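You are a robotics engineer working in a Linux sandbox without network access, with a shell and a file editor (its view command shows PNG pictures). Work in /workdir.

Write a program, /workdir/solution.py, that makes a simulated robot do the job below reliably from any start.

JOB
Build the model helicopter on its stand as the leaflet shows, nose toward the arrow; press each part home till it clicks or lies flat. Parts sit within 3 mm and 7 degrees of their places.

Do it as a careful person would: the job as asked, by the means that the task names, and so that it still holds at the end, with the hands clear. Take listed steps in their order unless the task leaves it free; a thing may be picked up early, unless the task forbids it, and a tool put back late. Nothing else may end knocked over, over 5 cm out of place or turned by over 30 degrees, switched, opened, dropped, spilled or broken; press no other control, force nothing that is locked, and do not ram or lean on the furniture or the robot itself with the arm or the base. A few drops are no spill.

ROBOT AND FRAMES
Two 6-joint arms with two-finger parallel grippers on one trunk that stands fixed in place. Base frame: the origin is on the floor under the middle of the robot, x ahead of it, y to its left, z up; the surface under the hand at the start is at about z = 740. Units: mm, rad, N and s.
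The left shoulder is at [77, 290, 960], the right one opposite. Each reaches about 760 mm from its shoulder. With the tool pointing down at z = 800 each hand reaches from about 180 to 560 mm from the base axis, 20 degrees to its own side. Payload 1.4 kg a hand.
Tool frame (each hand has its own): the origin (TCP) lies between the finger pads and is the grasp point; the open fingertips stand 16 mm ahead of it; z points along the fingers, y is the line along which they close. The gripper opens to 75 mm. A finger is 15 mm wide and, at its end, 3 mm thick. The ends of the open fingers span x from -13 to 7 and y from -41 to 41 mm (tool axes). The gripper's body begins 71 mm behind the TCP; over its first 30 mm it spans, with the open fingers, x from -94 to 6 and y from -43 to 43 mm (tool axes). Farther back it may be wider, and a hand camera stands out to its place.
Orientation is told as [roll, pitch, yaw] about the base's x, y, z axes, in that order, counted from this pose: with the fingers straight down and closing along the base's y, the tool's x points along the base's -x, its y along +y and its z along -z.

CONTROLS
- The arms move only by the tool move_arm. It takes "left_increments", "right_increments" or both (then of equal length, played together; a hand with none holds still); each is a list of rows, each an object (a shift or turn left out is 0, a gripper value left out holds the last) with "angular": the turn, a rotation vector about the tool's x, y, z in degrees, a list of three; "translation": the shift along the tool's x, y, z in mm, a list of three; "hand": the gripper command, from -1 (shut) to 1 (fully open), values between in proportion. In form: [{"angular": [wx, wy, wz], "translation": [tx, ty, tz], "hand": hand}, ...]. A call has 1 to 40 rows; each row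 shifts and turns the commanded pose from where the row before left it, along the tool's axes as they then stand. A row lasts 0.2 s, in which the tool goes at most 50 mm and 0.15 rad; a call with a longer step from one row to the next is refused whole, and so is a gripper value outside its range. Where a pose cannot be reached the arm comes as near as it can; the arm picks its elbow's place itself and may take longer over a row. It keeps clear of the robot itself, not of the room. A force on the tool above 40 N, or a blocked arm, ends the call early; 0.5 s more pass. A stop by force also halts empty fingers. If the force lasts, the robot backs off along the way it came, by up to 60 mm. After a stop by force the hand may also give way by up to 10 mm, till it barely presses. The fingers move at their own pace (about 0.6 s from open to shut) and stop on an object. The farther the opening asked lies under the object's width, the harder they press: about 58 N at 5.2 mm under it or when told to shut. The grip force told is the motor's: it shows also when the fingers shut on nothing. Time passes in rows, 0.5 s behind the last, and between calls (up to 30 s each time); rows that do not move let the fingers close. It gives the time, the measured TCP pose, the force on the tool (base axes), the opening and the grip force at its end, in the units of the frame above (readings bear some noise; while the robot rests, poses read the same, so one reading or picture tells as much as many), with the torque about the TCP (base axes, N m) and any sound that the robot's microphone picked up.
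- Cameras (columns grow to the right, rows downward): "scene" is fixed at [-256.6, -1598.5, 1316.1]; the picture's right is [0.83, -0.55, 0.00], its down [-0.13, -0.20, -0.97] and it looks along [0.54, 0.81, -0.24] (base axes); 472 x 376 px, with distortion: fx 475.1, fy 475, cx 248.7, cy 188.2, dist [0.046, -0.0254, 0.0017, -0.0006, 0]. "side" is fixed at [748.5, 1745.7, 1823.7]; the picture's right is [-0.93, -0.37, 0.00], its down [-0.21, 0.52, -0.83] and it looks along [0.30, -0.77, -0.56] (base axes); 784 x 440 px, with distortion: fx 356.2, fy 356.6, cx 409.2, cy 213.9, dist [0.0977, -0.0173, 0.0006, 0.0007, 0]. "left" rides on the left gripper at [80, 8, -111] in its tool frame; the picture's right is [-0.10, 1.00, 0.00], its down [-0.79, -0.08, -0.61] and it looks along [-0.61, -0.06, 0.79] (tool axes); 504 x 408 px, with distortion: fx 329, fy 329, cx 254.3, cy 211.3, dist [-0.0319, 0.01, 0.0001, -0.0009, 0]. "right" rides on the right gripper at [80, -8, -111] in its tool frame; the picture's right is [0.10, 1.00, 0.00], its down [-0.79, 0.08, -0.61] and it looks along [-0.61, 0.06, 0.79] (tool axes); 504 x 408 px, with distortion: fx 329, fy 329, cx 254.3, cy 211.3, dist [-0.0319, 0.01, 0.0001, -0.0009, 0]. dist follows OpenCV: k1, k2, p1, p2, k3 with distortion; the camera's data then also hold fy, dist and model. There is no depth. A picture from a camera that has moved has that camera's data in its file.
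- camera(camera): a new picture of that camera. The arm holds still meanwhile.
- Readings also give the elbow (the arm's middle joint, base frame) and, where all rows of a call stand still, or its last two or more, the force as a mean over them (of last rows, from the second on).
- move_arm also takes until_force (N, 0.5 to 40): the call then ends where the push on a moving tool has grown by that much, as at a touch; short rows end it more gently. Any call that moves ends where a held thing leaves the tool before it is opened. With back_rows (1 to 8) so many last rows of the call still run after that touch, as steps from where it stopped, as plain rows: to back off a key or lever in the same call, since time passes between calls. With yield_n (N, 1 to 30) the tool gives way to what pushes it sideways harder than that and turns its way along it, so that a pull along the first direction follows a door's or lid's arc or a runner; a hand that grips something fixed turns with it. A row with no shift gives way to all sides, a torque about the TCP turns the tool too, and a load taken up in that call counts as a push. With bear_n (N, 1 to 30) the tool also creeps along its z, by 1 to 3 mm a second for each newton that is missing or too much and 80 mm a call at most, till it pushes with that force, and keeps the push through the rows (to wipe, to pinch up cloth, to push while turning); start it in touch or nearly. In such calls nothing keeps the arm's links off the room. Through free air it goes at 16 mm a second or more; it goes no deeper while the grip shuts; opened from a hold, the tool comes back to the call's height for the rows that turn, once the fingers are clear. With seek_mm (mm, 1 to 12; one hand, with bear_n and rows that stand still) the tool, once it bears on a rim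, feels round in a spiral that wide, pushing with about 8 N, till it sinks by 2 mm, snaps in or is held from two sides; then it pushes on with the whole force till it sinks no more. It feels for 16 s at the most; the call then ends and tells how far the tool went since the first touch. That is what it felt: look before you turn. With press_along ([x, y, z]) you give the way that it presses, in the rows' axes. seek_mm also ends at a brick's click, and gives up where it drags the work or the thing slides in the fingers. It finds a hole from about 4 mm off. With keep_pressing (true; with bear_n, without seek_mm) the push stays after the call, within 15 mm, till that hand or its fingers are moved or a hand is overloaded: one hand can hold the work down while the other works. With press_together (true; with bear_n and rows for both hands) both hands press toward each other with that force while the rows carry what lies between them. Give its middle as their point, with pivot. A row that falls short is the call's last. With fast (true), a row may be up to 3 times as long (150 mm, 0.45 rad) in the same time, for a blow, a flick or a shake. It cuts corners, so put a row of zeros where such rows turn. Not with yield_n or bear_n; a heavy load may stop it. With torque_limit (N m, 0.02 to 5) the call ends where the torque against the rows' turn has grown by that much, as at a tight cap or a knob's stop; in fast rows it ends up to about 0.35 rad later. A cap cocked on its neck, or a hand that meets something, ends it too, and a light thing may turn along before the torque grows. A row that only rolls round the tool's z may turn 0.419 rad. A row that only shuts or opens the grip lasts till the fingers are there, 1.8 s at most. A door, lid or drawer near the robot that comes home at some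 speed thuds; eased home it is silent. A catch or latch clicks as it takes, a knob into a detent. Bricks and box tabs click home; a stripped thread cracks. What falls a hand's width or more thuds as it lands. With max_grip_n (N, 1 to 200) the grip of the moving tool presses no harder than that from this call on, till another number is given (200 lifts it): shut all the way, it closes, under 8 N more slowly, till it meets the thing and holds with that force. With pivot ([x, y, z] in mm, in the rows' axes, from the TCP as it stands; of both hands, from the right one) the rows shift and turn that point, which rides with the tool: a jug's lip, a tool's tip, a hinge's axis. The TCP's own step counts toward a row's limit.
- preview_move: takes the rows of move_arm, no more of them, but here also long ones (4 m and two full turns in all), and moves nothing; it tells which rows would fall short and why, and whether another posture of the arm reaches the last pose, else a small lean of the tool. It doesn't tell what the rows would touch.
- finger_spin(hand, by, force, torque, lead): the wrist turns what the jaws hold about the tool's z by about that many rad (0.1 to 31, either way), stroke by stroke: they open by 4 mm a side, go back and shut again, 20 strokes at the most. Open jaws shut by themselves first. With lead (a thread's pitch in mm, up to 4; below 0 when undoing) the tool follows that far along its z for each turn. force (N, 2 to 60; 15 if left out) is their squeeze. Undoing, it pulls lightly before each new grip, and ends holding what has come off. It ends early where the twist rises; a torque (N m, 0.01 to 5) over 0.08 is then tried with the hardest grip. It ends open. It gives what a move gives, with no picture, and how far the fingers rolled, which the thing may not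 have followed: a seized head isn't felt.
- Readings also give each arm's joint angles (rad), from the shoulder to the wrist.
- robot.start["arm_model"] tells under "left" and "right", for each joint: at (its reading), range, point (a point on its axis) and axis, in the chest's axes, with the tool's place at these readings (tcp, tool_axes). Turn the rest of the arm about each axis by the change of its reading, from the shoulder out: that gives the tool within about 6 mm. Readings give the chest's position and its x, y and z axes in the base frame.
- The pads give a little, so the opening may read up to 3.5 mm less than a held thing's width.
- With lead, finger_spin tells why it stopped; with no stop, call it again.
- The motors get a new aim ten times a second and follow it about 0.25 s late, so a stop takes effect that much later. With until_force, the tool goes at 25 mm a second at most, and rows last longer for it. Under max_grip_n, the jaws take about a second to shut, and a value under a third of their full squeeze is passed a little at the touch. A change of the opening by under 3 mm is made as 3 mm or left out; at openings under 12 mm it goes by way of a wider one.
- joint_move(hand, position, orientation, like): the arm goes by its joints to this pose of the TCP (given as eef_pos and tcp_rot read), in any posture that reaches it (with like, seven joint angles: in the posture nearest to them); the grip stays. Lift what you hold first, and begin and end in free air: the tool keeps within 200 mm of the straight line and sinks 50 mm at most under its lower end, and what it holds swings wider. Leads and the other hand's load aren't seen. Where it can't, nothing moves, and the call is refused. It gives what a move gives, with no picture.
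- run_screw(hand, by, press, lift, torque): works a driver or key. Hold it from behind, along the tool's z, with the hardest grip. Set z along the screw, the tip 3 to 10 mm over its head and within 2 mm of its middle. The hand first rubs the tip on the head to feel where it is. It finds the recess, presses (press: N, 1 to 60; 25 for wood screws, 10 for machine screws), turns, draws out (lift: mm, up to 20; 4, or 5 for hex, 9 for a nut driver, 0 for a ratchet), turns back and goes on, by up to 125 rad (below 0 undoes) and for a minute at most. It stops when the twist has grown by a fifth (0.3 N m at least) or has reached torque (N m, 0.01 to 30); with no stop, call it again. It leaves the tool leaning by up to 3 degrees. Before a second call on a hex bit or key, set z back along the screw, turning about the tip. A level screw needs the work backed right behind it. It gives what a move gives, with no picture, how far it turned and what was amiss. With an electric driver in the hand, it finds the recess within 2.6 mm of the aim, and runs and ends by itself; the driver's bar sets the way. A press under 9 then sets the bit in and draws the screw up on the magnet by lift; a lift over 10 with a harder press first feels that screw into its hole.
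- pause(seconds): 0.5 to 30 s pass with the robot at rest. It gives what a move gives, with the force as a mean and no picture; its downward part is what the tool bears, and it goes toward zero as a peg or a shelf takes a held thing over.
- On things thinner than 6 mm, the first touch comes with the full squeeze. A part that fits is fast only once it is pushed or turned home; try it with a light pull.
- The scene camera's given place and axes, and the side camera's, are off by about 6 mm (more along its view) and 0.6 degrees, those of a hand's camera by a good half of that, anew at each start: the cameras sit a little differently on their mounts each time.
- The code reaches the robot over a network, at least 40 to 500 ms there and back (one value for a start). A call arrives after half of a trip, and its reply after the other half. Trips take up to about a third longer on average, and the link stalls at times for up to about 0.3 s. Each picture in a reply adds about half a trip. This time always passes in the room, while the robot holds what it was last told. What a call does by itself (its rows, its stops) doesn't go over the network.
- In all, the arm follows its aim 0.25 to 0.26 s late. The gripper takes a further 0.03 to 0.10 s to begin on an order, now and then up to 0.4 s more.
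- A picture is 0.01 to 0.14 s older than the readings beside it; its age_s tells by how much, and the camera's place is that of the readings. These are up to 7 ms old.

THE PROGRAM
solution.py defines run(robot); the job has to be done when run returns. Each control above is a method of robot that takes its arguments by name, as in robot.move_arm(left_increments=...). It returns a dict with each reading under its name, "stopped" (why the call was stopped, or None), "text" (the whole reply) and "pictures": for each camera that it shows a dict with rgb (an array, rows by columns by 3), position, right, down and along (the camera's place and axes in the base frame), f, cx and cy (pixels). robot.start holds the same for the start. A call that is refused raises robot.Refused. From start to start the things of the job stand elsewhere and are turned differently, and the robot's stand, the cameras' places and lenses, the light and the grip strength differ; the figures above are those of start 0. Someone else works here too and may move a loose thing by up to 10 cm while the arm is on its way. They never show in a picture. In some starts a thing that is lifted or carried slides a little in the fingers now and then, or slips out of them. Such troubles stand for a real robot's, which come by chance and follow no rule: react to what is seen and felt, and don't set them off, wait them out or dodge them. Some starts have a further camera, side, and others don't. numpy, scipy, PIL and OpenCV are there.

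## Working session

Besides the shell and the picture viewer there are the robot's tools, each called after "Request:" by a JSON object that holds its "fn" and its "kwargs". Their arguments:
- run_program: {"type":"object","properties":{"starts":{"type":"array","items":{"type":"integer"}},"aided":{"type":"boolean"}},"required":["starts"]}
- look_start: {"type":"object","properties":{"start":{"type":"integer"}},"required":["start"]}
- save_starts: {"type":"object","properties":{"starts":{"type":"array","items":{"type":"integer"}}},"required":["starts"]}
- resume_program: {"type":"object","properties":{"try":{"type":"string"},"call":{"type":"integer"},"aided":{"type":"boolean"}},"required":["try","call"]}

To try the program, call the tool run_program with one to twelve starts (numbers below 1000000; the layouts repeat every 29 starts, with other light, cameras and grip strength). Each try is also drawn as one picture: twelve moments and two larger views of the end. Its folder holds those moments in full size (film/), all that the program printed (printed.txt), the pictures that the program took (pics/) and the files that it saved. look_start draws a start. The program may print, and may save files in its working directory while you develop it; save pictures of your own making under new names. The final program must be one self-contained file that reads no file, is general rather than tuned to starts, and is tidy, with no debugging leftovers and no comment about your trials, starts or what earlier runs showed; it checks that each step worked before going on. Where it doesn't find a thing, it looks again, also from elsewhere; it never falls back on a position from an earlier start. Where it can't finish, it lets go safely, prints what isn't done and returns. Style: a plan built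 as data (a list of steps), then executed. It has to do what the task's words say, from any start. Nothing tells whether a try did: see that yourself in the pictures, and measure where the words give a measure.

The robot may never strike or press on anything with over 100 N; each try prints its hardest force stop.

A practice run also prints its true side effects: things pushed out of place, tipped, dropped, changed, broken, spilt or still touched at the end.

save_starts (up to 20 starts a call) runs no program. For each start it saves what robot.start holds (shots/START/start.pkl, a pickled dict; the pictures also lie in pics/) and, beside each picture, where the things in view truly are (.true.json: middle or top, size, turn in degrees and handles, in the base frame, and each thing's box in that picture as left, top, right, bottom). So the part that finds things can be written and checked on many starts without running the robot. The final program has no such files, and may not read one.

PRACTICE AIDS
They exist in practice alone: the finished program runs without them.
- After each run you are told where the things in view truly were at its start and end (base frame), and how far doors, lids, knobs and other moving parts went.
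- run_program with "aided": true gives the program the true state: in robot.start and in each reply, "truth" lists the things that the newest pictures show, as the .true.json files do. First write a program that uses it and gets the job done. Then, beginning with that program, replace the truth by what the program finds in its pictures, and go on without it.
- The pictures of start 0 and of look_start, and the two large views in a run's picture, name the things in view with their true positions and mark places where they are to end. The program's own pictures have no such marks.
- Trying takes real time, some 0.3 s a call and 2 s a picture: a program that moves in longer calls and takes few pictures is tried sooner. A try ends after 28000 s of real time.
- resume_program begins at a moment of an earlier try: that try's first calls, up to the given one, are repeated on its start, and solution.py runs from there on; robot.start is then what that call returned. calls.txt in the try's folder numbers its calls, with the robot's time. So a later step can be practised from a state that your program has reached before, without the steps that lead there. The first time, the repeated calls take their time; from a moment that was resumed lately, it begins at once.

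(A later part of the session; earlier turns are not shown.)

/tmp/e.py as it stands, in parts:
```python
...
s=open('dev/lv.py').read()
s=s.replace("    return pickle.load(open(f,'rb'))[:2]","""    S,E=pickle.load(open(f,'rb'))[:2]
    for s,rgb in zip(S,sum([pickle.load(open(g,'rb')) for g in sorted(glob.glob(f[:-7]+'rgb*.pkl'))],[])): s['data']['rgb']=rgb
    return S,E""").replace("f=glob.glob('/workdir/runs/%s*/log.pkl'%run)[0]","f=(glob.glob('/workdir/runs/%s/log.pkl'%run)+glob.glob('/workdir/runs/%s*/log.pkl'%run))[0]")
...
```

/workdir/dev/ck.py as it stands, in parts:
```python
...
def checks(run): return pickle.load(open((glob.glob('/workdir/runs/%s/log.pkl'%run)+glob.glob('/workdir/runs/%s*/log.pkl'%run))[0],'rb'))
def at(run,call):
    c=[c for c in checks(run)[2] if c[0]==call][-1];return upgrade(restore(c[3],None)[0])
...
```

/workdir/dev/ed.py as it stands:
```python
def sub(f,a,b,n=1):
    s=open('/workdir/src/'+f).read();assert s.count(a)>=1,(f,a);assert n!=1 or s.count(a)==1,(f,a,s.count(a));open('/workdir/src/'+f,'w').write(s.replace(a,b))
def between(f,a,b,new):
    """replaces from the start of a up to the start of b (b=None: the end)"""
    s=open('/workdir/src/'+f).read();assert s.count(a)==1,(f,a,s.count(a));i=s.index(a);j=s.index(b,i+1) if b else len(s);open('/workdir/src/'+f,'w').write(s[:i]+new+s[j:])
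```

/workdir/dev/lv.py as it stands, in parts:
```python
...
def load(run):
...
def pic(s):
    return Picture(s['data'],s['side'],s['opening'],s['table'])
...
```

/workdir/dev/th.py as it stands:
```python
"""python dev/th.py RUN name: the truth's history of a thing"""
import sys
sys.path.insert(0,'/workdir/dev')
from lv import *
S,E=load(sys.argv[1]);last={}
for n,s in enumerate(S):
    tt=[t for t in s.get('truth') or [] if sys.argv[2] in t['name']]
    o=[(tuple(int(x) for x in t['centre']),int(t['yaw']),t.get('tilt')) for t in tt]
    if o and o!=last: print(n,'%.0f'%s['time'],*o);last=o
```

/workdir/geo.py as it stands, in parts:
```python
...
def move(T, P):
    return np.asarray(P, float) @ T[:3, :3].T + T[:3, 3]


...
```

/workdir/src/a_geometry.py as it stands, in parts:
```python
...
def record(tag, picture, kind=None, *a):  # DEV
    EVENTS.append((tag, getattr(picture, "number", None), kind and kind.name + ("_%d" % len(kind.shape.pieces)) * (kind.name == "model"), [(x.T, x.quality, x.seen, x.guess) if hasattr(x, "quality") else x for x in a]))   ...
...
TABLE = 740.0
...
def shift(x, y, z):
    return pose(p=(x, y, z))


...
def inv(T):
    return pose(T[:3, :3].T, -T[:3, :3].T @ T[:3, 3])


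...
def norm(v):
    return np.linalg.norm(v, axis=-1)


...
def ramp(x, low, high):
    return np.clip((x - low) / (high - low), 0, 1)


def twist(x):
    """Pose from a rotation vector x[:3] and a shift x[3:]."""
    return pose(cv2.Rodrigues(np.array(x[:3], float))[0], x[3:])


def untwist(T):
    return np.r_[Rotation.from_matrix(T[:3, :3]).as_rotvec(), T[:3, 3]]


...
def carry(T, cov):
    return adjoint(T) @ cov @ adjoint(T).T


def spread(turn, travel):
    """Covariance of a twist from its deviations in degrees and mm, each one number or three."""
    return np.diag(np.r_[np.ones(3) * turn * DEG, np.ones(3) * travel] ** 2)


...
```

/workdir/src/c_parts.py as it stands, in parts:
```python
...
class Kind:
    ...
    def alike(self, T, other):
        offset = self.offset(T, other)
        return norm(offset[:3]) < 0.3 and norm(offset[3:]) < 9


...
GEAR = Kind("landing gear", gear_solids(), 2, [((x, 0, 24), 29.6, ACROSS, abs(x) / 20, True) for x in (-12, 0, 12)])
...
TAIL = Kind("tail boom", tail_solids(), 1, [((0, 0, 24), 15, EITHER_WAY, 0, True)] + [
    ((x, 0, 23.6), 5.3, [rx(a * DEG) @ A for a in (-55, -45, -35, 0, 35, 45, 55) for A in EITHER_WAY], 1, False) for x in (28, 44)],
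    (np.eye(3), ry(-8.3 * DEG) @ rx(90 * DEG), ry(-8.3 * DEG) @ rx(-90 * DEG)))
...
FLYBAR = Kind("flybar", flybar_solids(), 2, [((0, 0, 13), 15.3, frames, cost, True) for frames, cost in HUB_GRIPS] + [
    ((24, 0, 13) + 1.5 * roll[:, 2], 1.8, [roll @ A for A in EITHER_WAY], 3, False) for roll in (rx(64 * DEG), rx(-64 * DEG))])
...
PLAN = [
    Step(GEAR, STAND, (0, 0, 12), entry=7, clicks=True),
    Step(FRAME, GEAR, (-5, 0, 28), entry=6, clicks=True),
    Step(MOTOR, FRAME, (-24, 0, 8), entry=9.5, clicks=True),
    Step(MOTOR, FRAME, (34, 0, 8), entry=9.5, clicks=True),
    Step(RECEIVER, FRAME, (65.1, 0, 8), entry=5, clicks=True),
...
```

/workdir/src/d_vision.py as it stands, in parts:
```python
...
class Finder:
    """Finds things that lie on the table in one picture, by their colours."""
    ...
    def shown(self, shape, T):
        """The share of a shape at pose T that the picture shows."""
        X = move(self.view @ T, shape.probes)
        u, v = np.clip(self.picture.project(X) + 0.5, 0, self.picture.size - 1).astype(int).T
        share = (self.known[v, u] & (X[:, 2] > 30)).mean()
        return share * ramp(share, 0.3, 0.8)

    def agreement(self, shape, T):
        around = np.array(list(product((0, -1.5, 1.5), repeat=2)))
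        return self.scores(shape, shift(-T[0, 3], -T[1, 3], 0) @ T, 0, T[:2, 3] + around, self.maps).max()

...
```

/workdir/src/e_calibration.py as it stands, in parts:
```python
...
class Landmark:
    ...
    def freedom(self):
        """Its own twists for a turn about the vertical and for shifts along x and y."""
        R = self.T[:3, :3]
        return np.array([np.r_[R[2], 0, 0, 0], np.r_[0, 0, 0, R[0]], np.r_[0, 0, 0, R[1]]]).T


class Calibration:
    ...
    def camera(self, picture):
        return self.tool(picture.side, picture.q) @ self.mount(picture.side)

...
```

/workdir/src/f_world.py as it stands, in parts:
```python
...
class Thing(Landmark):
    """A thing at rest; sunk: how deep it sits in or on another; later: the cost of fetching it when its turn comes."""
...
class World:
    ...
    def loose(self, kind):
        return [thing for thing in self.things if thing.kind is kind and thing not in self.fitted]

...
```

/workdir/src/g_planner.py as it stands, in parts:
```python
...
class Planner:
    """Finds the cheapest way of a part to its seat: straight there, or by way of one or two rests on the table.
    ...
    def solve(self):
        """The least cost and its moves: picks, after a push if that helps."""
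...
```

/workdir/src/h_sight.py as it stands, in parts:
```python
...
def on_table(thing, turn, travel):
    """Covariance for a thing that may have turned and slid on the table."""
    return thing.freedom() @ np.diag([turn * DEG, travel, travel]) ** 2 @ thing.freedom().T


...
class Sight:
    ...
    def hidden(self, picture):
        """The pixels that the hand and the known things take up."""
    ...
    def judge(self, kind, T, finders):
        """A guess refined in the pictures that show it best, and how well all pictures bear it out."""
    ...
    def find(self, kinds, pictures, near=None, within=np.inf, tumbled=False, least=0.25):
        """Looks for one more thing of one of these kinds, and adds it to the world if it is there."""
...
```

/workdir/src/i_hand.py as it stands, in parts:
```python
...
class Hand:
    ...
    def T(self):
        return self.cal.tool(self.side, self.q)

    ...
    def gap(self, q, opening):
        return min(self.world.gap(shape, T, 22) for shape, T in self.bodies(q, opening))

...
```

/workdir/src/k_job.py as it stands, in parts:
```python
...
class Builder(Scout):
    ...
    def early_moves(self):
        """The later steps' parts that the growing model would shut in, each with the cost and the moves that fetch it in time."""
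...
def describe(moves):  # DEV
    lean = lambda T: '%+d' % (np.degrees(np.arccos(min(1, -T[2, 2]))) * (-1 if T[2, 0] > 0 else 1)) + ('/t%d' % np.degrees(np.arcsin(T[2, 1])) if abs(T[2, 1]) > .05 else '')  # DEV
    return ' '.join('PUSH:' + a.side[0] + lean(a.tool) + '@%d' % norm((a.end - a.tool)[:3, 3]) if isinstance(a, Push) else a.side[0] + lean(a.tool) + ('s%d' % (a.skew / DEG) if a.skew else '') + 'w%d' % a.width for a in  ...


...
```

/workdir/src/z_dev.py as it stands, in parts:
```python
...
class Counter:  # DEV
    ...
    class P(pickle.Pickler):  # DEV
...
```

```bash
cd /workdir; cat dev/sm.py; cat dev/ck.py; cat dev/plantest.py; cat dev/t12.py; cat build.py; ls runs | tail -30; df -h /workdir | tail -1
```

```text
"""python dev/sm.py RUNPREFIX [from-kind]: one line per move"""
import sys,glob,re
for f in sorted(glob.glob('/workdir/runs/%s*/log.txt'%sys.argv[1])):
    print('#####',f.split('/')[-2]);out=[];legs=0;on=len(sys.argv)<3
    def add(s):
        if out: out[-1]+=' '+s
    for l in open(f):
        t,l=l[:5].strip(),re.sub(r'\s+',' ',l[6:].strip()).replace('[ ','[').replace(' ]',']').replace('-0. ','0 ').replace('. ',' ').replace('.]',']')
        h=re.search(r' h (\S+)',l)
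        if l.startswith('leg'): legs+=1;continue
        if legs: add('L%d'%legs);legs=0
        if l.startswith('CHECK'): ck=l[6:]
        elif l.startswith('=='): on=on or sys.argv[2] in l;out.append('%s/%s %s:'%(t,ck,l[3:])) if on else 0
        elif l.startswith('land'):
            if out: out[-1]=re.sub(r' \|\S+$','',out[-1])
            add('|%.0f'%float(h[1]))
        elif l.startswith('slide'):
            if out: out[-1]=re.sub(r' s[-\d]+$','',out[-1])
            add('s%.0f'%float(h[1]))
        elif l.startswith('press'): last=l.split()[1]
        elif l.startswith('relaxed'): add('P%s h%.1f'%(last,float(h[1])))
        elif l.startswith('> heard'): add(l[9:].upper())
        elif l.startswith('RESULT'): add('R'+l[l.index('['):])
        elif l.startswith('grip'): add('q'+l.split(' q ')[1].split()[0])
        elif l.startswith('held q'): hq=l
        elif l.startswith('slid'): add('SLID('+hq[7:]+')')
        elif l.startswith('down'):
            if 'None' not in l or abs(float(l.split(']')[0].split()[-1]))>5: add(l[:70])
        elif l.startswith(('model','locate','shut','set down','moving','low')): pass
        elif out: (add('{'+l[:90]+'}') if not out[-1].endswith(l[:90]+'}') else 0)
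        elif on and not l.startswith('find'): print(t,l[:100])
    print('\n'.join(o[:420] for o in out))
"""helpers to open checkpoints offline"""
import sys,glob
sys.path.insert(0,'/workdir/src');sys.path.insert(0,'/workdir/dev')
from z_dev import *
import z_dev
def checks(run): return pickle.load(open((glob.glob('/workdir/runs/%s/log.pkl'%run)+glob.glob('/workdir/runs/%s*/log.pkl'%run))[0],'rb'))
def at(run,call):
    c=[c for c in checks(run)[2] if c[0]==call][-1];return upgrade(restore(c[3],None)[0])
def pic(s,held=None): return Picture(s['data'],s['side'],s['opening'],s['table'],held)
import sys,json,glob,time
sys.path.insert(0,'/workdir/src')
from k_job import *
np.set_printoptions(precision=1,suppress=True,linewidth=220)
K={'building stand':STAND,'flight battery':BATTERY,'swashplate':SWASHPLATE,'lower rotor':LOWER_ROTOR,'upper rotor':UPPER_ROTOR,'rotor spacer':SPACER,'landing gear':GEAR,'helicopter frame':FRAME,'main shaft':SHAFT,'tail boom':TAIL,'shaft block':BLOCK,'motor':MOTOR,'receiver':RECEIVER,'canopy':CANOPY,'flybar':FLYBAR}
def truth_pose(t,alt=0):
    k=K[t['name']];rest=k.rests[0][0]
    if k is TAIL and t['tilt']: rest=k.rests[1+alt][0]
    if k is SHAFT and not t['tilt']: rest=lifted(IN_BLOCK,TABLE)
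    if k is MOTOR and not t['tilt']: rest=k.rests[1][0]
    T=placed(0,0,t['yaw']*DEG,rest);T[:2,3]+=np.array(t['centre'][:2])-move(T,k.shape.middle)[:2];return k,T
def layout(s):
    th={}
    for f in glob.glob(f'/workdir/shots/{s}/pics/*.true.json'):
        for t in json.load(open(f))['things']: th[t['name'],tuple(t['centre'])]=t
    w=World();w.things=[Thing(*truth_pose(t,s%2)) for t in th.values() if t['name'] in K]
    w.set_stand([t for t in w.things if t.kind is STAND][0]);return w
def lean(T): return '%+d'%(np.degrees(np.arccos(-T[2,2]))*(-1 if T[2,0]>0 else 1))+('/t%d'%np.degrees(np.arcsin(T[2,1])) if abs(T[2,1])>.05 else '')
def desc(p): return ' '.join('SW:'+a.side[0]+lean(a.tool)+'@%d'%norm((a.end-a.tool)[:3,3]) if isinstance(a,Push) else a.side[0]+lean(a.tool)+('s%d'%(a.skew/DEG) if a.skew else '')+('b' if not a.fits else '') for a in p)
def do(w,part,moves):
    w.things.remove(part);T=moves[0].after if isinstance(moves[0],Push) else moves[1].station.T
    w.things.append(Thing(part.kind,T))
if __name__=='__main__':
  for s in (map(int,sys.argv[1:]) if sys.argv[1:] else range(29)):
    w=layout(s);out=[];t0=time.time();b=Builder.__new__(Builder);b.world=w;b.early_moves_left={st:4 for st in PLAN}
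    for i,st in enumerate(PLAN):
        while (e:=min(b.early_moves(),key=lambda a:a[0],default=None)):
            e=(e[2],e[3],e[1]);b.early_moves_left[e[0]]-=1
            out.append('[%d:%s %.0f %s]'%(i,e[1].kind.name[:5],e[1].later,desc(e[2])));do(w,*e[1:])
        c=w.loose(st.kind)
        if c:
            (cost,p),part=min(((Planner(w,st,x).solve(),x) for x in c),key=lambda a:a[0][0])
            if p and isinstance(p[0],Push): out.append('<%s>'%','.join(sorted({t.kind.name for a in p if isinstance(a,Push) for t in a.brushed})))
            if cost>(12 if st.kind not in(MOTOR,SHAFT,TAIL) else 16): out.append('%s %.0f(%s)'%(st.kind.name[:5],cost,desc(p)))
            w.things.remove(part)
        else: out.append(st.kind.name[:5]+'?')
        w.build(st)
    print(s,'%ds'%(time.time()-t0),'; '.join(out),flush=True)
import sys;sys.path.insert(0,'/workdir/dev')
from plantest import *
for s in map(int,sys.argv[1:]):
    w=layout(s)
    img=np.full((900,1100,3),230,np.uint8)
    P=lambda p:(int(550-p[1]*1.2),int(1030-p[0]*1.2))
    for t in w.things:
        for c,col in t.kind.shape.pieces:
            pts=np.array([P(p) for p in move(t.T,c)]);cv2.fillConvexPoly(img,cv2.convexHull(pts),{'red':(40,40,220),'dark':(30,30,30),'blue':(200,80,30),'gold':(30,180,220),'green':(40,160,40)}.get(col,(150,150,150)))
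        print(t.kind.name,t.T[:3,3],'%.0f'%np.degrees(np.arctan2(t.T[1,0],t.T[0,0])))
    for sd in SIDE: cv2.circle(img,P(shoulder(sd)),int(685*1.2),(0,0,255),1)
    cv2.imwrite('v/a.png',img)
"""python build.py [final] [extra.py]: concatenates src/*.py into solution.py"""
import glob,sys,re
final='final' in sys.argv;out=[]
for f in sorted(glob.glob('/workdir/src/[a-z]_*.py')):
    L=[l for l in open(f).read().split('\n') if not re.match(r'from [a-z]_\w+ import \*',l) and not(final and l.rstrip().endswith('# DEV'))]
    out.append('\n'.join(L).strip('\n'))
s='\n\n\n'.join(out)+'\n'
s=re.sub(r'\n{4,}','\n\n\n',s)
for a in sys.argv[1:]:
    if a.endswith('.py'): s+='\n'+open(a).read()
    elif a.startswith('@'):
        import pickle,base64
        run,call=a[1:].split(':');C=pickle.load(open((glob.glob('/workdir/runs/%s/log.pkl'%run)+glob.glob('/workdir/runs/%s*/log.pkl'%run))[0],'rb'))[2]
        c=[c for c in C if c[0]==int(call)][-1];print(c[:3]);s+='RESUME=%r\n'%base64.b64encode(c[3])
    elif '=' in a: s+=a+'\n'
compile(s,'s','exec');open('/workdir/solution.py','w').write(s);print(len(s.split('\n')),'lines')
030_start17
030_start18
030_start19
030_start20
030_start21
030_start22
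030_start23
030_start9
031_start10
031_start13
031_start18
031_start22
031_start23
031_start24
031_start25
031_start26
031_start27
031_start9
032_start23
033_start22
034_start1
034_start11
034_start28
034_start29
034_start31
034_start34
034_start41
034_start51
034_start52
034_start56
/dev/vda        252G  6.5G   75G   8% /
```

```bash
cd /workdir; python dev/sm.py 034_start52 canopy | cut -c1-330 | head -30; python dev/th.py 034_start52 "tail boom"; grep -A14 '"tail boom"' shots/23/pics/*scene.true.json | tr -d ' \n' | cut -c1-600
```

```text
##### 034_start52
837/369 canopy l+14w46 l+14w46: q0.75
871/385 canopy l+14w46: |12 s7 L1 s3 SNAP P18 h1.3 R[-1.4 -0.3 -0.7 -0.1 -0.7 0.9] q 0.68 0.74
920/413 tail boom r+41/t-34w5 r+61/t55w5 r+10w15 r+10w15: {not there} {find tail boom 0.14 0.10 0.06 0.04 0.05 0.05 0.13 0.09 0.10 0.03 0.06 [547.7 -96 748.8]} {find tail boom 0.09 0.11 0.10 0.05 0.05 0.04 0.04 0.11 0.04 0.08 0.04 [549.1 -80.6 748.8]} {find tail boom 0.14 0.20 0.09 0.11 0.13 0.12 0.10 0.07 0.15 0.14 [516.5 -90.1
996/424 tail boom r+38/t-30w5 r+42/t35w5 r+10w15 r+10w15: {not there} {find tail boom 0.10 0.07 0.03 0.04 0.04 0.04 0.04 0.03 0.07 0.07 0.03 0.04 0.06 0.05 [547.} {find tail boom 0.10 0.06 0.04 0.04 0.04 0.04 0.06 0.08 0.03 0.06 0.06 0.05 [547.9 -82.5 74} {find tail boom 0.14 0.11 0.15 0.16 0.18 0.05 0.07 [511.3 -87.5 768.4]} {f
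1074/445 tail boom r+49/t-44w5 r+54/t45w5 r+10w15 r+10w15: {not there} {find tail boom 0.10 0.11 0.07 0.06 0.07 0.06 0.08 0.08 0.06 0.09 0.07 0.06 [552.5 -81.8 74} {find tail boom 0.06 0.11 0.07 0.06 0.04 0.08 0.08 0.04 0.06 0.06 [552.5 -82 748.8]} {find tail boom 0.12 0.05 0.12 0.10 0.15 0.10 0.10 [500.7 -88.2 746.8]} {find tai
2116/632 tail boom: {TROUBLE no way was found to bring the tail boom to its place} {search tail boom} {find tail boom 0.17 0.24 0.23 0.15 0.20 0.14 0.12 0.10 0.08 [519 -90 740]} {find tail boom 0.17 0.24 0.13 0.23 0.15 0.20 0.14 0.14 0.10 0.08 [519 -90 740]} {find tail boom 0.03 0.07 0.08 0.04 0.08 0.08 0.08 0.06 0.08 0.03 0.06 
0 10 ((509, -155, 760), -96, 90)
{"time_s":0.0,"things":[{"name":"buildingstand","centre":[475.0,-10.0,749.0],"size":[180.0,104.0,19.0],"yaw":-90.0,"tilt":0,"foot_top_z":[740.0,759.0],"box":[213,160,258,186]},{"name":"flightbattery","centre":[351.0,182.0,749.0],"size":[46.0,24.0,18.0],"yaw":-22.0,"tilt":0,"foot_top_z":[740.0,758.0],"box":[183,198,194,212]},{"name":"swashplate","centre":[266.0,-30.0,746.0],"size":[25.0,25.0,12.0],"yaw":20.0,"tilt":0,"foot_top_z":[740.0,752.0],"box":[242,215,250,222]},{"name":"lowerrotor","centre":[627.0,125.0,747.0],"size":[268.0,26.0,14.0],"yaw":-90.0,"tilt":0,"foot_top_z":[740.0,754.0],"box"
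```

```bash
cd /workdir; cat dev/lv.py; python dev/lv.py 034_start52 list | awk 'NR>100' | grep -n -i tail | head -30
```

```text
"""python dev/lv.py RUN [list] | RUN n1 n2 a-b ... [z=zoom] [raw] [c=cols]: montage of the program's pictures with fits -> v/a.png"""
import sys,pickle
sys.path.insert(0,'/workdir/src')
from h_sight import *
import c_parts
KINDS={k.name:k for k in vars(c_parts).values() if isinstance(k,Kind)}
KINDS.update({n:m for i in range(15) for m in [model_after(tuple(PLAN[:i]))] for n in ('model%d'%i,'model_%d'%len(m.shape.pieces))})
def load(run):
    import glob
    f=(glob.glob('/workdir/runs/%s/log.pkl'%run)+glob.glob('/workdir/runs/%s*/log.pkl'%run))[0]
    S,E=pickle.load(open(f,'rb'))[:2]
    def chunks(g):
        with open(g,'rb') as h:
            while h.peek(1): yield from pickle.load(h)
    for s,rgb in zip(S,[r for g in sorted(glob.glob(f[:-7]+'rgb*.pkl')) for r in chunks(g)]): s['data']['rgb']=rgb
    return S,E
def pic(s):
    return Picture(s['data'],s['side'],s['opening'],s['table'])
def draw(img,p,shape,T,col,z,o=(0,0)):
    k=visible_edges(p,shape,T)
    for u,v in ((p.project(move(T,shape.point[k]))+.5-o)*z-.5):
        cv2.circle(img,(int(round(u)),int(round(v))),1 if z>1.5 else 0,col,-1)
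if __name__=='__main__':
    S,E=load(sys.argv[1]);args=sys.argv[2:]
    if not args or args==['list']:
        for i,s in enumerate(S):
            ev=[e for e in E if e[1]==i and e[0] not in('judge','before')]
            print(i,'%.0f'%s['time'],s['side'][0],' '.join('%s:%s:%.2f'%(e[0],e[2],e[3][0][1]) for e in ev))
        sys.exit()
    z=float(next((a[2:] for a in args if a.startswith('z=')),1));raw='raw' in args;cols=int(next((a[2:] for a in args if a.startswith('c=')),3))
    out=next((a[2:] for a in args if a.startswith('o=')),'a')
    ns=[]
    for a in args:
        if a[0].isdigit(): ns+=list(range(int(a.split('-')[0]),int(a.split('-')[-1])+1))
    tiles=[]
    for n in ns:
        s=S[n];p=pic(s);img=np.clip(p.rgb,0,255).astype(np.uint8)
        if 'bright' in args: img=(255*(img/255.)**0.6).astype(np.uint8)
        ev=[e for e in E if e[1]==n and e[0]!='judge' and e[2]];o=np.zeros(2)
        H,W=img.shape[:2]
        if z>1:
            c=p.project(move(inv(CAMERA_MOUNT[s['side']]),np.array([0,0,22.])))
            if 'ev' in args and ev: c=p.project(move(ev[-1][3][0][0],KINDS[ev[-1][2]].shape.middle))
            o=np.clip(np.round(c-np.array([W,H])/z/2),0,[W-W/z,H-H/z]).astype(int)
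            img=img[o[1]:o[1]+int(H/z),o[0]:o[0]+int(W/z)]
        img=cv2.resize(img,None,fx=z,fy=z,interpolation=cv2.INTER_CUBIC if z>1 else cv2.INTER_AREA)
        img=cv2.resize(img,(504,408)) if z>=1 and img.shape[:2]!=(408,504) and abs(img.shape[0]-408)<6 and abs(img.shape[1]-504)<6 else img
        if not raw:
            for e in ev:
                T,q,seen,guess=e[3][0]
                if 'guess' in args: draw(img,p,KINDS[e[2]].shape,guess,(255,255,0),z,o)
                draw(img,p,KINDS[e[2]].shape,T,(0,255,0) if e[0] in('held','grip') else (255,0,255) if e[0]=='locate' else (0,255,255),z,o)
        cv2.putText(img,'%d %.0fs %s '%(n,s['time'],s['side'][0])+' '.join('%s %.2f'%(e[2][:6],e[3][0][1]) for e in ev),(3,12),0,0.4,(255,255,255),1)
        tiles.append(img)
    h,w=max(t.shape[0] for t in tiles),max(t.shape[1] for t in tiles)
    M=np.zeros((h*((len(tiles)+cols-1)//cols),w*min(cols,len(tiles)),3),np.uint8)
    for i,t in enumerate(tiles): M[i//cols*h:i//cols*h+t.shape[0],i%cols*w:i%cols*w+t.shape[1]]=t
    cv2.imwrite('/workdir/v/%s.png'%out,M[...,::-1])
4:103 1101 r measure:tail boom:0.44
5:104 1104 r measure:tail boom:0.30
113:212 2107 r measure:tail boom:0.97
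```

```bash
cd /workdir; python dev/lv.py 034_start52 list | sed -n '88,106p;210,216p'; python dev/lv.py 034_start52 93 94 95 96 103 212 bright
```

```text
87 975 r measure:tail boom:0.62
88 980 r 
89 983 r measure:tail boom:0.39
90 988 r 
91 992 r 
92 996 r 
93 1024 r measure:tail boom:0.23
94 1024 r 
95 1035 r 
96 1043 r 
97 1053 r measure:tail boom:0.63
98 1058 r 
99 1061 r measure:tail boom:0.49
100 1067 r 
101 1070 r 
102 1074 r 
103 1101 r measure:tail boom:0.44
104 1104 r measure:tail boom:0.30
105 1104 r 
209 2078 r 
210 2087 r 
211 2093 r 
212 2107 r measure:tail boom:0.97
213 2116 r 
214 2136 r 
215 2141 r 
```

View /workdir/v/a.png

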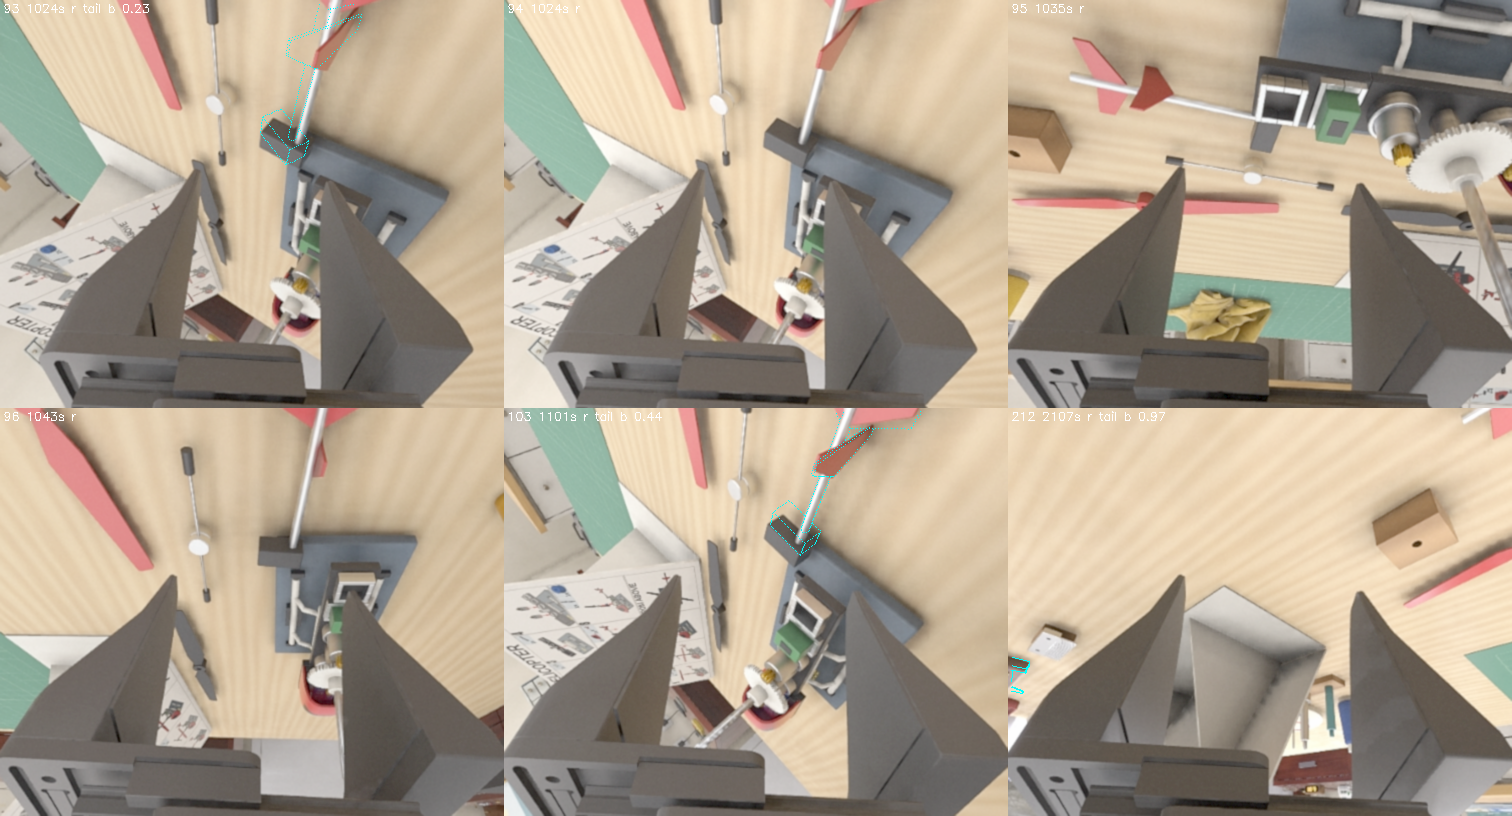

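```bash
cd /workdir; cp -r src old/src_034; grep -n "find" runs/034_start52/log.txt | head -18 | cut -c1-150; sed -n 1,242p src/a_geometry.py | grep -n "def \|^class " ; sed -n '/^def spread/,/^def carry/p;/^def carry/,+4p' src/a_geometry.py
```

```text
1:   31 find model 0.53 0.53 [475.5 -15.1 740. ]
2:  162 find frame 0.58 0.22 0.23 0.29 0.20 0.15 [575.2 186.  740. ]
3:  162 find landing gear 0.69 0.65 0.69 0.05 0.05 0.10 0.07 [458.2 191.8 739.9]
4:  162 find canopy 0.76 0.13 0.13 0.09 0.09 0.12 [403.3 310.2 740. ]
5:  162 find upper rotor 0.60 0.33 0.16 0.14 0.37 0.20 0.12 [ 661.2 -193.2  740. ]
6:  162 find lower rotor 0.71 0.71 0.65 0.19 0.20 0.34 0.26 [628.1 133.9 740. ]
7:  162 find shaft block 0.79 0.26 0.33 0.11 0.19 0.15 0.13 0.08 [ 578.9 -271.9  740. ]
8:  162 find main shaft 0.51 0.08 0.11 0.02 0.20 0.07 0.11 [ 229.8 -258.2  770.3]
9:  162 find tail boom 0.30 0.22 0.14 0.30 0.17 [549.1 -94.3 748.8]
10:  162 find battery 0.65 0.64 0.17 0.17 0.59 [351.  187.5 740. ]
11:  162 find flybar 0.52 0.08 0.07 0.07 0.06 0.11 0.10 [588.4 -93.4 740. ]
12:  162 find motor 0.53 0.57 0.32 0.30 0.06 0.21 0.13 [ 497.6 -317.8  749.1]
13:  162 find motor 0.53 0.32 0.06 0.21 0.21 0.12 0.14 [368.8 101.4 749.1]
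14:  162 find receiver 0.63 0.30 0.61 0.31 [ 424.7 -223.5  740. ]
15:  162 find swashplate 0.61 [268.6 -27.3 740. ]
16:  162 find spacer 0.50 [ 378.2 -122.1  740. ]
88:  434 find motor 0.35 0.26 0.29 0.04 0.11 0.05 [370.6  69.9 749.1]
89:  441 find motor 0.39 0.28 0.10 0.11 0.07 [365.3  99.2 749.1]
14:def log(*a):  # DEV
16:def record(tag, picture, kind=None, *a):  # DEV
25:def rx(a):
30:def ry(a):
35:def rz(a):
40:def pose(R=None, p=(0, 0, 0)):
48:def shift(x, y, z):
52:def lifted(T, height):
56:def backed(tool, rise):
63:def inv(T):
67:def move(T, points):
71:def norm(v):
75:def unit(v):
79:def ramp(x, low, high):
83:def twist(x):
88:def untwist(T):
92:def unlikeness(poses, T, length):
98:def adjoint(T):
106:def carry(T, cov):
110:def spread(turn, travel):
115:def box(x0, x1, y0, y1, z0, z1):
119:def rounded(corners, r):
126:def drum(r, z0, z1, x=0.0, sides=24):
132:def rod(a, b, r):
138:def plate(corners, thickness):
142:class Shape:
145:    def __init__(self, solids, step=1.5):
173:    def undersides(self):
182:    def hit(self, eye, rays, grow=0.0):
196:    def exposed(self, eye, outline_only):
203:    def clearance(self, points, limit=20.0):
212:    def gap(self, other, T, limit):
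219:    def looks(self, direction):
def carry(T, cov):
    return adjoint(T) @ cov @ adjoint(T).T


def spread(turn, travel):
def spread(turn, travel):
    """Covariance of a twist from its deviations in degrees and mm, each one number or three."""
    return np.diag(np.r_[np.ones(3) * turn * DEG, np.ones(3) * travel] ** 2)


def box(x0, x1, y0, y1, z0, z1):
    return np.array([[x, y, z] for x in (x0, x1) for y in (y0, y1) for z in (z0, z1)], float)


def rounded(corners, r):
    """A box with its edges rounded off."""
    outward = np.sign(corners - corners.mean(0))
    ways = unit([way for way in product(range(4), repeat=3) if sum(way) == 3])
    return (corners[:, None] + r * outward[:, None] * (ways - 1)).reshape(-1, 3)


def drum(r, z0, z1, x=0.0, sides=24):
    a = np.arange(sides) * 2 * np.pi / sides
    r *= 1.5 - 0.5 * np.cos(np.pi / sides)
    return np.array([[x + r * np.cos(b), r * np.sin(b), z] for b in a for z in (z0, z1)])


def rod(a, b, r):
    w = unit(np.subtract(b, a))
    u = unit(np.cross(w, UP))
    return a + drum(r, 0, norm(np.subtract(b, a)), sides=12) @ np.array([u, np.cross(w, u), w])


def plate(corners, thickness):
    return np.vstack([np.add(corners, 0.5 * s * np.array(thickness)) for s in (-1, 1)])


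class Shape:
    """A rigid thing made of convex solids, each given as its corners and its colour."""

    def __init__(self, solids, step=1.5):
        self.pieces = list(solids)
        self.vertices = np.vstack([corners for corners, _ in self.pieces])
        self.solids, self.views, edges, first = [], {}, [], 0
        for corners, _ in self.pieces:
            hull = ConvexHull(corners)
            planes = hull.equations[np.unique(hull.equations.round(4), axis=0, return_index=True)[1]]
            middle = (corners.min(0) + corners.max(0)) / 2
            self.solids.append((planes, middle, norm(corners - middle).max()))
            for f, (triangle, neighbours) in enumerate(zip(hull.simplices + first, hull.neighbors)):
                for k, g in enumerate(neighbours):
                    n, m = hull.equations[f, :3], hull.equations[g, :3]
                    if g > f and n @ m < 0.9999:
                        edges.append((triangle[k - 1], triangle[k - 2], n, m))
            first += len(corners)
        a, b, n, m = (np.array(column) for column in zip(*edges))
        along = self.vertices[b] - self.vertices[a]
        count = np.maximum(1, np.round(norm(along) / step)).astype(int)
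        e = np.repeat(np.arange(len(a)), count)
        share = np.concatenate([(np.arange(c) + 0.5) / c for c in count])[:, None]
        self.point = self.vertices[a[e]] + share * along[e]
        self.tangent, self.length = unit(along[e]), (norm(along) / count)[e]
        self.faces, self.sharp = (n[e], m[e]), (n * m).sum(1)[e] < 0.75
        self.middle = (self.vertices.min(0) + self.vertices.max(0)) / 2
        self.radius = norm(self.vertices - self.middle).max()
        probes = np.vstack([self.vertices, self.point])
        self.probes = probes[np.unique(np.round(probes / 2.5), axis=0, return_index=True)[1]]

    def undersides(self):
        """The directions that can point down when the shape rests on a table."""
        middles = [corners.mean(0) for corners, _ in self.pieces]
        corners = self.vertices - np.average(middles, 0, [ConvexHull(corners).volume for corners, _ in self.pieces])
        rocks = 0.1 * unit([way for way in product((0, -1, 1), repeat=3)])
        downs = np.unique(ConvexHull(corners).equations[:, :3].round(3), axis=0)
        heights = (unit(downs[:, None] + rocks) @ corners.T).max(-1)
        return [unit(downs[i]) for i in heights[:, 0].argsort() if heights[i].min() > heights[i, 0] - 0.08]

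    def hit(self, eye, rays, grow=0.0):
        """Where eye + t * ray first enters the shape: t (inf for a miss) and the solid's number."""
        best, which, way = np.full(len(rays), np.inf), np.full(len(rays), -1), unit(rays)
        for index, (planes, middle, radius) in enumerate(self.solids):
            to = middle - eye
            near = np.flatnonzero(to @ to - (way @ to) ** 2 < (radius + 2 * abs(grow)) ** 2)
            if len(near):
                rate = rays[near] @ planes[:, :3].T
                t = (grow - planes[:, 3] - planes[:, :3] @ eye) / np.where(np.abs(rate) < 1e-9, 1e-9, rate)
                enter, leave = np.where(rate < 0, t, -np.inf).max(1), np.where(rate >= 0, t, np.inf).min(1)
                good = (enter < leave) & (enter > 0) & (enter < best[near])
                best[near[good]], which[near[good]] = enter[good], index
        return best, which

    def exposed(self, eye, outline_only):
        """The edge samples that show from a viewpoint."""
        back = eye - self.point
        a, b = ((back * face).sum(1) > 0 for face in self.faces)
        k = np.flatnonzero((a != b) | (self.sharp & a & b & (not outline_only)))
        return k[self.hit(eye, -back[k], -0.15)[0] > (99 if outline_only else 0.999)]

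    def clearance(self, points, limit=20.0):
        """How far the nearest of these points lies outside the shape (below 0: inside), up to a limit."""
        points = points[norm(points - self.middle) < self.radius + limit]
        for planes, middle, radius in self.solids if len(points) else ():
            near = points[norm(points - middle) < radius + limit]
            if len(near):
                limit = min(limit, (near @ planes[:, :3].T + planes[:, 3]).max(1).min())
        return limit

    def gap(self, other, T, limit):
        """The gap to another shape that has the pose T in this one's frame, up to a limit."""
        if norm(move(T, other.middle) - self.middle) > self.radius + other.radius + limit:
            return limit
        limit = self.clearance(move(T, other.probes), limit)
        return other.clearance(move(inv(T), self.probes), limit) if limit > 0 else limit

    def looks(self, direction):
        """Sample points that show from this direction, with their colours and weights; None is the surround."""
        key = tuple(np.round(2.6 * unit(direction)))
        if key not in self.views:
            w = unit(key)
            u = unit(np.cross(w, [0.6, 0.7, 0.4]))
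            axes = np.array([u, np.cross(w, u)])
            flat = (self.vertices - self.middle) @ axes.T
            pitch = max(0.8, np.sqrt(np.ptp(flat, axis=0).prod()) / 70)
            grid = np.stack(np.meshgrid(*(np.arange(c.min() - 8, c.max() + 8, pitch) for c in flat.T)), -1)
            eye = self.middle + 2000 * w
            rays = self.middle + grid.reshape(-1, 2) @ axes - eye
            t, which = self.hit(eye, rays)
            gap, nearest = ndimage.distance_transform_edt(which.reshape(grid.shape[:2]) < 0, return_indices=True)
            points = eye + t.reshape(gap.shape)[tuple(nearest)].reshape(-1, 1) * rays
            colours = np.array([colour for _, colour in self.pieces] + [None])[which]
            groups = {c: np.flatnonzero(colours == c) for c in dict.fromkeys(colours) if c}
            weights = {c: np.sqrt(len(k)) for c, k in groups.items()}
            counts = {c: int(np.ceil(90 * weights[c] / sum(weights.values()))) for c in groups}
            groups[None], counts[None] = np.flatnonzero(np.abs(gap.ravel() * pitch - 5) < 2), 50
            dice = np.random.default_rng(0)
            k = np.concatenate([dice.choice(groups[c], counts[c], len(groups[c]) < counts[c]) for c in groups])
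            self.views[key] = points[k], colours[k]
        return self.views[key]
```

```bash
cd /workdir; python - <<'E'
import sys;sys.path.insert(0,'dev')
from ed import *
between('h_sight.py','    def judge(self','        if not finders:','''    def judge(self, kind, T, finders, propped=False):
        """A guess refined in the pictures that show it best, and how well all pictures bear it out."""
        thing, qualities = Thing(kind, T), []
        views = sorted(((finder.shown(kind.shape, T) / norm(finder.camera[:3, 3] - T[:3, 3]), i)
                        for i, finder in enumerate(finders)), reverse=True)
        finders = [finders[i] for share, i in views if share > 0.55 * views[0][0]]
        doubt = on_table(thing, 400 / kind.shape.radius, 3) + propped * carry(inv(shift(*kind.shape.middle)), spread(5, 5))
        for finder in finders[:2 + propped]:
            fit = self.fit(finder.picture, thing, doubt)
            seen = untwist(inv(thing.T) @ finder.camera @ fit.T)
            thing.T = thing.T @ twist(seen if propped else thing.freedom() @ thing.freedom().T @ seen)
            qualities.append(fit.quality)
            doubt = on_table(thing, 2, 1) + propped * fit.cov
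''')
E
sed -n '/def judge/,/def find(/p' src/h_sight.py; cat dev/ed.py; sed -n '/^def adjoint/,/^def carry/p' src/a_geometry.py
```

```text
    def judge(self, kind, T, finders, propped=False):
        """A guess refined in the pictures that show it best, and how well all pictures bear it out."""
        thing, qualities = Thing(kind, T), []
        views = sorted(((finder.shown(kind.shape, T) / norm(finder.camera[:3, 3] - T[:3, 3]), i)
                        for i, finder in enumerate(finders)), reverse=True)
        finders = [finders[i] for share, i in views if share > 0.55 * views[0][0]]
        doubt = on_table(thing, 400 / kind.shape.radius, 3) + propped * carry(inv(shift(*kind.shape.middle)), spread(5, 5))
        for finder in finders[:2 + propped]:
            fit = self.fit(finder.picture, thing, doubt)
            seen = untwist(inv(thing.T) @ finder.camera @ fit.T)
            thing.T = thing.T @ twist(seen if propped else thing.freedom() @ thing.freedom().T @ seen)
            qualities.append(fit.quality)
            doubt = on_table(thing, 2, 1) + propped * fit.cov
        if not finders:
            return 0.0, thing, []
        colour = np.mean([finder.agreement(kind.shape, thing.T) for finder in finders])
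        record("judge", finders[0].picture, kind, thing.T[:3, 3], colour, qualities)  # DEV
        refuted = sum(other.kind is kind and kind.alike(other.T, thing.T) for other in self.world.illusions)
        return colour * np.mean(qualities) * (1 - 0.1 / len(finders)) * 0.7 ** refuted, thing, [finder.picture for finder in finders]

    def find(self, kinds, pictures, near=None, within=np.inf, tumbled=False, least=0.25):
def sub(f,a,b,n=1):
    s=open('/workdir/src/'+f).read();assert s.count(a)>=1,(f,a);assert n!=1 or s.count(a)==1,(f,a,s.count(a));open('/workdir/src/'+f,'w').write(s.replace(a,b))
def between(f,a,b,new):
    """replaces from the start of a up to the start of b (b=None: the end)"""
    s=open('/workdir/src/'+f).read();assert s.count(a)==1,(f,a,s.count(a));i=s.index(a);j=s.index(b,i+1) if b else len(s);open('/workdir/src/'+f,'w').write(s[:i]+new+s[j:])
def adjoint(T):
    """Carries a small twist from the frame T into the frame that T is given in."""
    A = np.zeros((6, 6))
    A[:3, :3] = A[3:, 3:] = T[:3, :3]
    A[3:, :3] = np.cross(T[:3, 3], T[:3, :3].T).T
    return A


def carry(T, cov):
```

```bash
cd /workdir; python - <<'E'
import sys;sys.path.insert(0,'dev')
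from ed import *
sub('h_sight.py','carry(inv(shift(*kind.shape.middle)), spread(5, 5))','carry(shift(*kind.shape.middle), spread(5, 5))')
E
cat > dev/t20.py <<'E'
import sys;sys.path.insert(0,'/workdir/dev')
from ck import *
import lv
np.set_printoptions(precision=1,suppress=True,linewidth=200)
run='034_start52';S,E=lv.load(run);C=checks(run)[2]
def trial(b,ns,kind):
    w=b.world;w.illusions=[]
    for t in w.loose(kind): w.things.remove(t)
    pics=[pic(S[n]) for n in ns];s=b.sight
    finders=[Finder(p,s.cal.camera(p),s.hidden(p)) for p in pics]
    g=sorted([x for f in finders for x in f.find(kind.shape,kind.rests)],key=lambda x:-x[0]);d=[]
    for sc,T in g:
        if sc>max(.3,g[0][0]-.3) and not any(kind.alike(T,o) for o in d): d.append(T)
    for T in d[:5]:
        a=s.judge(kind,T,finders);p=s.judge(kind,T,finders,True);P=p[1].T
        print('gap %.1f  flat %.2f  propped %.2f'%(w.gap(kind.shape,a[1].T,20),a[0],p[0]),P[:3,3],P[:3,0]*100,P[:3,2]*100,'low %.1f gap %.1f'%(move(P,kind.shape.vertices)[:,2].min(),w.gap(kind.shape,P,20)),len(p[2]))
for k in (TAIL,FLYBAR,GEAR): print(k.name);trial(at(run,C[0][0]),range(12),k)
print();trial(at(run,424),[93],TAIL);print();trial(at(run,424),[94,95],TAIL);print();trial(at(run,424),[94,95,96],TAIL)
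E
OMP_NUM_THREADS=1 python dev/t20.py
```

```text
tail boom
gap -4.2  flat 0.31  propped 0.53 [544.  -94.8 759.7] [ -9.  -99.6  -0. ] [-99.6   9.    1. ] low 739.9 gap 0.3 4
gap -4.0  flat 0.21  propped 0.22 [522.3 -97.  734.2] [-16.3 -98.   11.1] [-0.8 11.4 99.3] low 733.1 gap -4.5 3
gap -3.6  flat 0.14  propped 0.18 [496.2 -89.9 760.4] [ -5.6 -99.7  -5.9] [99.8 -5.4 -4.3] low 734.3 gap -0.4 4
gap -3.6  flat 0.14  propped 0.19 [496.2 -90.8 762.3] [ -5.9 -99.8  -2. ] [99.6 -5.7 -7.2] low 738.6 gap 0.6 3
gap -4.2  flat 0.06  propped 0.06 [550.4 -77.5 750.7] [-13.8 -98.7   8.5] [-98.7  14.4   6.9] low 739.2 gap -4.3 4
flybar
gap 20.0  flat 0.50  propped 0.48 [588.6 -94.6 739.5] [ 6.7 99.8  0.2] [ -0.   -0.2 100. ] low 739.5 gap 20.0 4
gap 20.0  flat 0.07  propped 0.07 [ 341.1 -697.1  735.7] [100.   -0.2  -3.1] [ 3.1 -1.4 99.9] low 735.5 gap 20.0 1
gap -0.7  flat 0.07  propped 0.07 [678.8  69.8 739.5] [-97.7  21.1  -4. ] [-4.2 -0.8 99.9] low 739.2 gap -0.7 1
gap 20.0  flat 0.06  propped 0.07 [666.5 489.2 740.3] [97.1 23.7  2.4] [ -2.4  -0.5 100. ] low 740.1 gap 20.0 2
gap -0.7  flat 0.08  propped 0.06 [679.9  69.4 752.3] [ 36.5  92.5 -10.5] [ 6.1  8.9 99.4] low 751.5 gap 16.8 3
landing gear
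gap 20.0  flat 0.69  propped 0.68 [458.2 190.2 739.6] [-36.6  93.1   0.1] [ -1.4  -0.6 100. ] low 739.2 gap 20.0 4
gap 20.0  flat 0.69  propped 0.69 [457.9 192.1 740.8] [-36.6  93.1   0.3] [ -1.4  -0.9 100. ] low 740.1 gap 20.0 3
gap 20.0  flat 0.67  propped 0.68 [457.4 190.7 739.3] [-36.4  93.2   0. ] [ -1.4  -0.6 100. ] low 738.9 gap 20.0 4
gap 20.0  flat 0.05  propped 0.06 [781.3  90.8 726.9] [35.4 93.2 -7.3] [-4.   9.3 99.5] low 720.6 gap 20.0 2
gap 20.0  flat 0.06  propped 0.06 [779.6  94.8 727. ] [ 17.   97.9 -11.4] [-6.5 12.6 99. ] low 718.0 gap 20.0 2

gap -4.6  flat 0.10  propped 0.11 [544.2 -88.7 756.6] [-10.5 -99.4   2.6] [-99.4  10.4  -3. ] low 737.8 gap -4.0 1
gap -1.9  flat 0.06  propped 0.05 [517.9 -92.2 738.8] [-10.3 -99.4  -3.8] [ 1.6 -4.  99.9] low 734.7 gap -3.3 1
gap -0.4  flat 0.03  propped 0.06 [617.7  15.  753.1] [ 98.2 -12.   14.8] [ 14.4  97.5 -16.6] low 739.3 gap -0.7 1
gap -0.6  flat 0.04  propped 0.05 [612.5  22.5 752.6] [ 94.3 -30.   14.5] [31.2 94.7 -7.3] low 741.8 gap -0.7 1
gap -3.8  flat 0.04  propped 0.04 [533.6 -90.5 735.9] [-28.7  95.7   3.6] [ 2.6 -3.  99.9] low 735.5 gap -4.4 1

gap -4.2  flat 0.20  propped 0.37 [543.  -91.5 758.9] [ -8.9 -99.6   0.3] [-99.6   8.9  -0.1] low 739.1 gap -0.6 2

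gap -4.2  flat 0.15  propped 0.33 [543.  -91.3 758.7] [ -8.9 -99.6   0.2] [-99.6   8.9   0. ] low 738.9 gap -0.7 3
```

```bash
cd /workdir; python - <<'E'
import sys;sys.path.insert(0,'dev')
from ed import *
between('h_sight.py','    def judge(self','    def find(self','''    def judge(self, kind, T, finders):
        """A guess refined in the pictures that show it best, and how well all pictures bear it out.

        A guess that overlaps a known thing cannot lie flat on the table; it may be propped up on that thing.
        """
        thing, shape, qualities = Thing(kind, T), kind.shape, []
        views = sorted(((finder.shown(shape, T) / norm(finder.camera[:3, 3] - T[:3, 3]), i)
                        for i, finder in enumerate(finders)), reverse=True)
        finders = [finders[i] for share, i in views if share > 0.55 * views[0][0]]
        if not finders:
            return 0.0, thing, []
        propped = self.world.gap(shape, T, 1) < -1.5
        doubt = on_table(thing, 400 / shape.radius, 3) + propped * carry(shift(*shape.middle), spread(5, 5))
        for finder in finders[:2 + propped]:
            fit = self.fit(finder.picture, thing, doubt)
            seen = untwist(inv(thing.T) @ finder.camera @ fit.T)
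            thing.T = thing.T @ twist(seen if propped else thing.freedom() @ thing.freedom().T @ seen)
            qualities.append(fit.quality)
            doubt = on_table(thing, 2, 1) + propped * fit.cov
        colour = np.mean([finder.agreement(shape, thing.T) for finder in finders])
        record("judge", finders[0].picture, kind, thing.T[:3, 3], colour, qualities)  # DEV
        odds = 0.7 ** sum(other.kind is kind and kind.alike(other.T, thing.T) for other in self.world.illusions)
        odds *= ramp(move(thing.T, shape.vertices)[:, 2].min(), TABLE - 6, TABLE - 2) * (1 - 0.1 / len(finders))
        return odds * colour * np.mean(qualities), thing, [finder.picture for finder in finders]

''')
E
cat > dev/t21.py <<'E'
import sys;sys.path.insert(0,'/workdir/dev')
from ck import *
import lv
np.set_printoptions(precision=1,suppress=True,linewidth=200)
run='034_start52';S,E=lv.load(run);C=checks(run)[2]
for call in (C[0][0],413):
    b=at(run,call);w=b.world
    for t in w.loose(TAIL): w.things.remove(t)
    t=b.sight.find([TAIL],[pic(S[n]) for n in range(12)]);print(t.T[:3,3])
    st=[s for s in PLAN if s.kind is TAIL][0]
    c,m=Planner(w,st,t).solve();print(c,describe(m))
    print([(round(c,1),describe(m),s.kind.name,p.later) for c,m,s,p in b.early_moves()],t.later)
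E
OMP_NUM_THREADS=1 python dev/t21.py | cut -c1-200
```

```text
    0 find tail boom 0.53 0.00 0.01 0.19 0.06 [544.  -94.8 759.7]
[543.6 -93.1 759.7]
11.718015977755625 r+44/t-44w5 r-45/t45w5 r+10w15 r+10w15
[] 12.148477496712525
    0 find tail boom 0.44 0.00 0.14 0.08 0.11 0.07 0.07 [543.5 -92.7 759. ]
[543.9 -92.4 759. ]
12.342886072072318 r+51/t-44w5 r+52/t45w5 r+10w15 r+10w15
[] None
```

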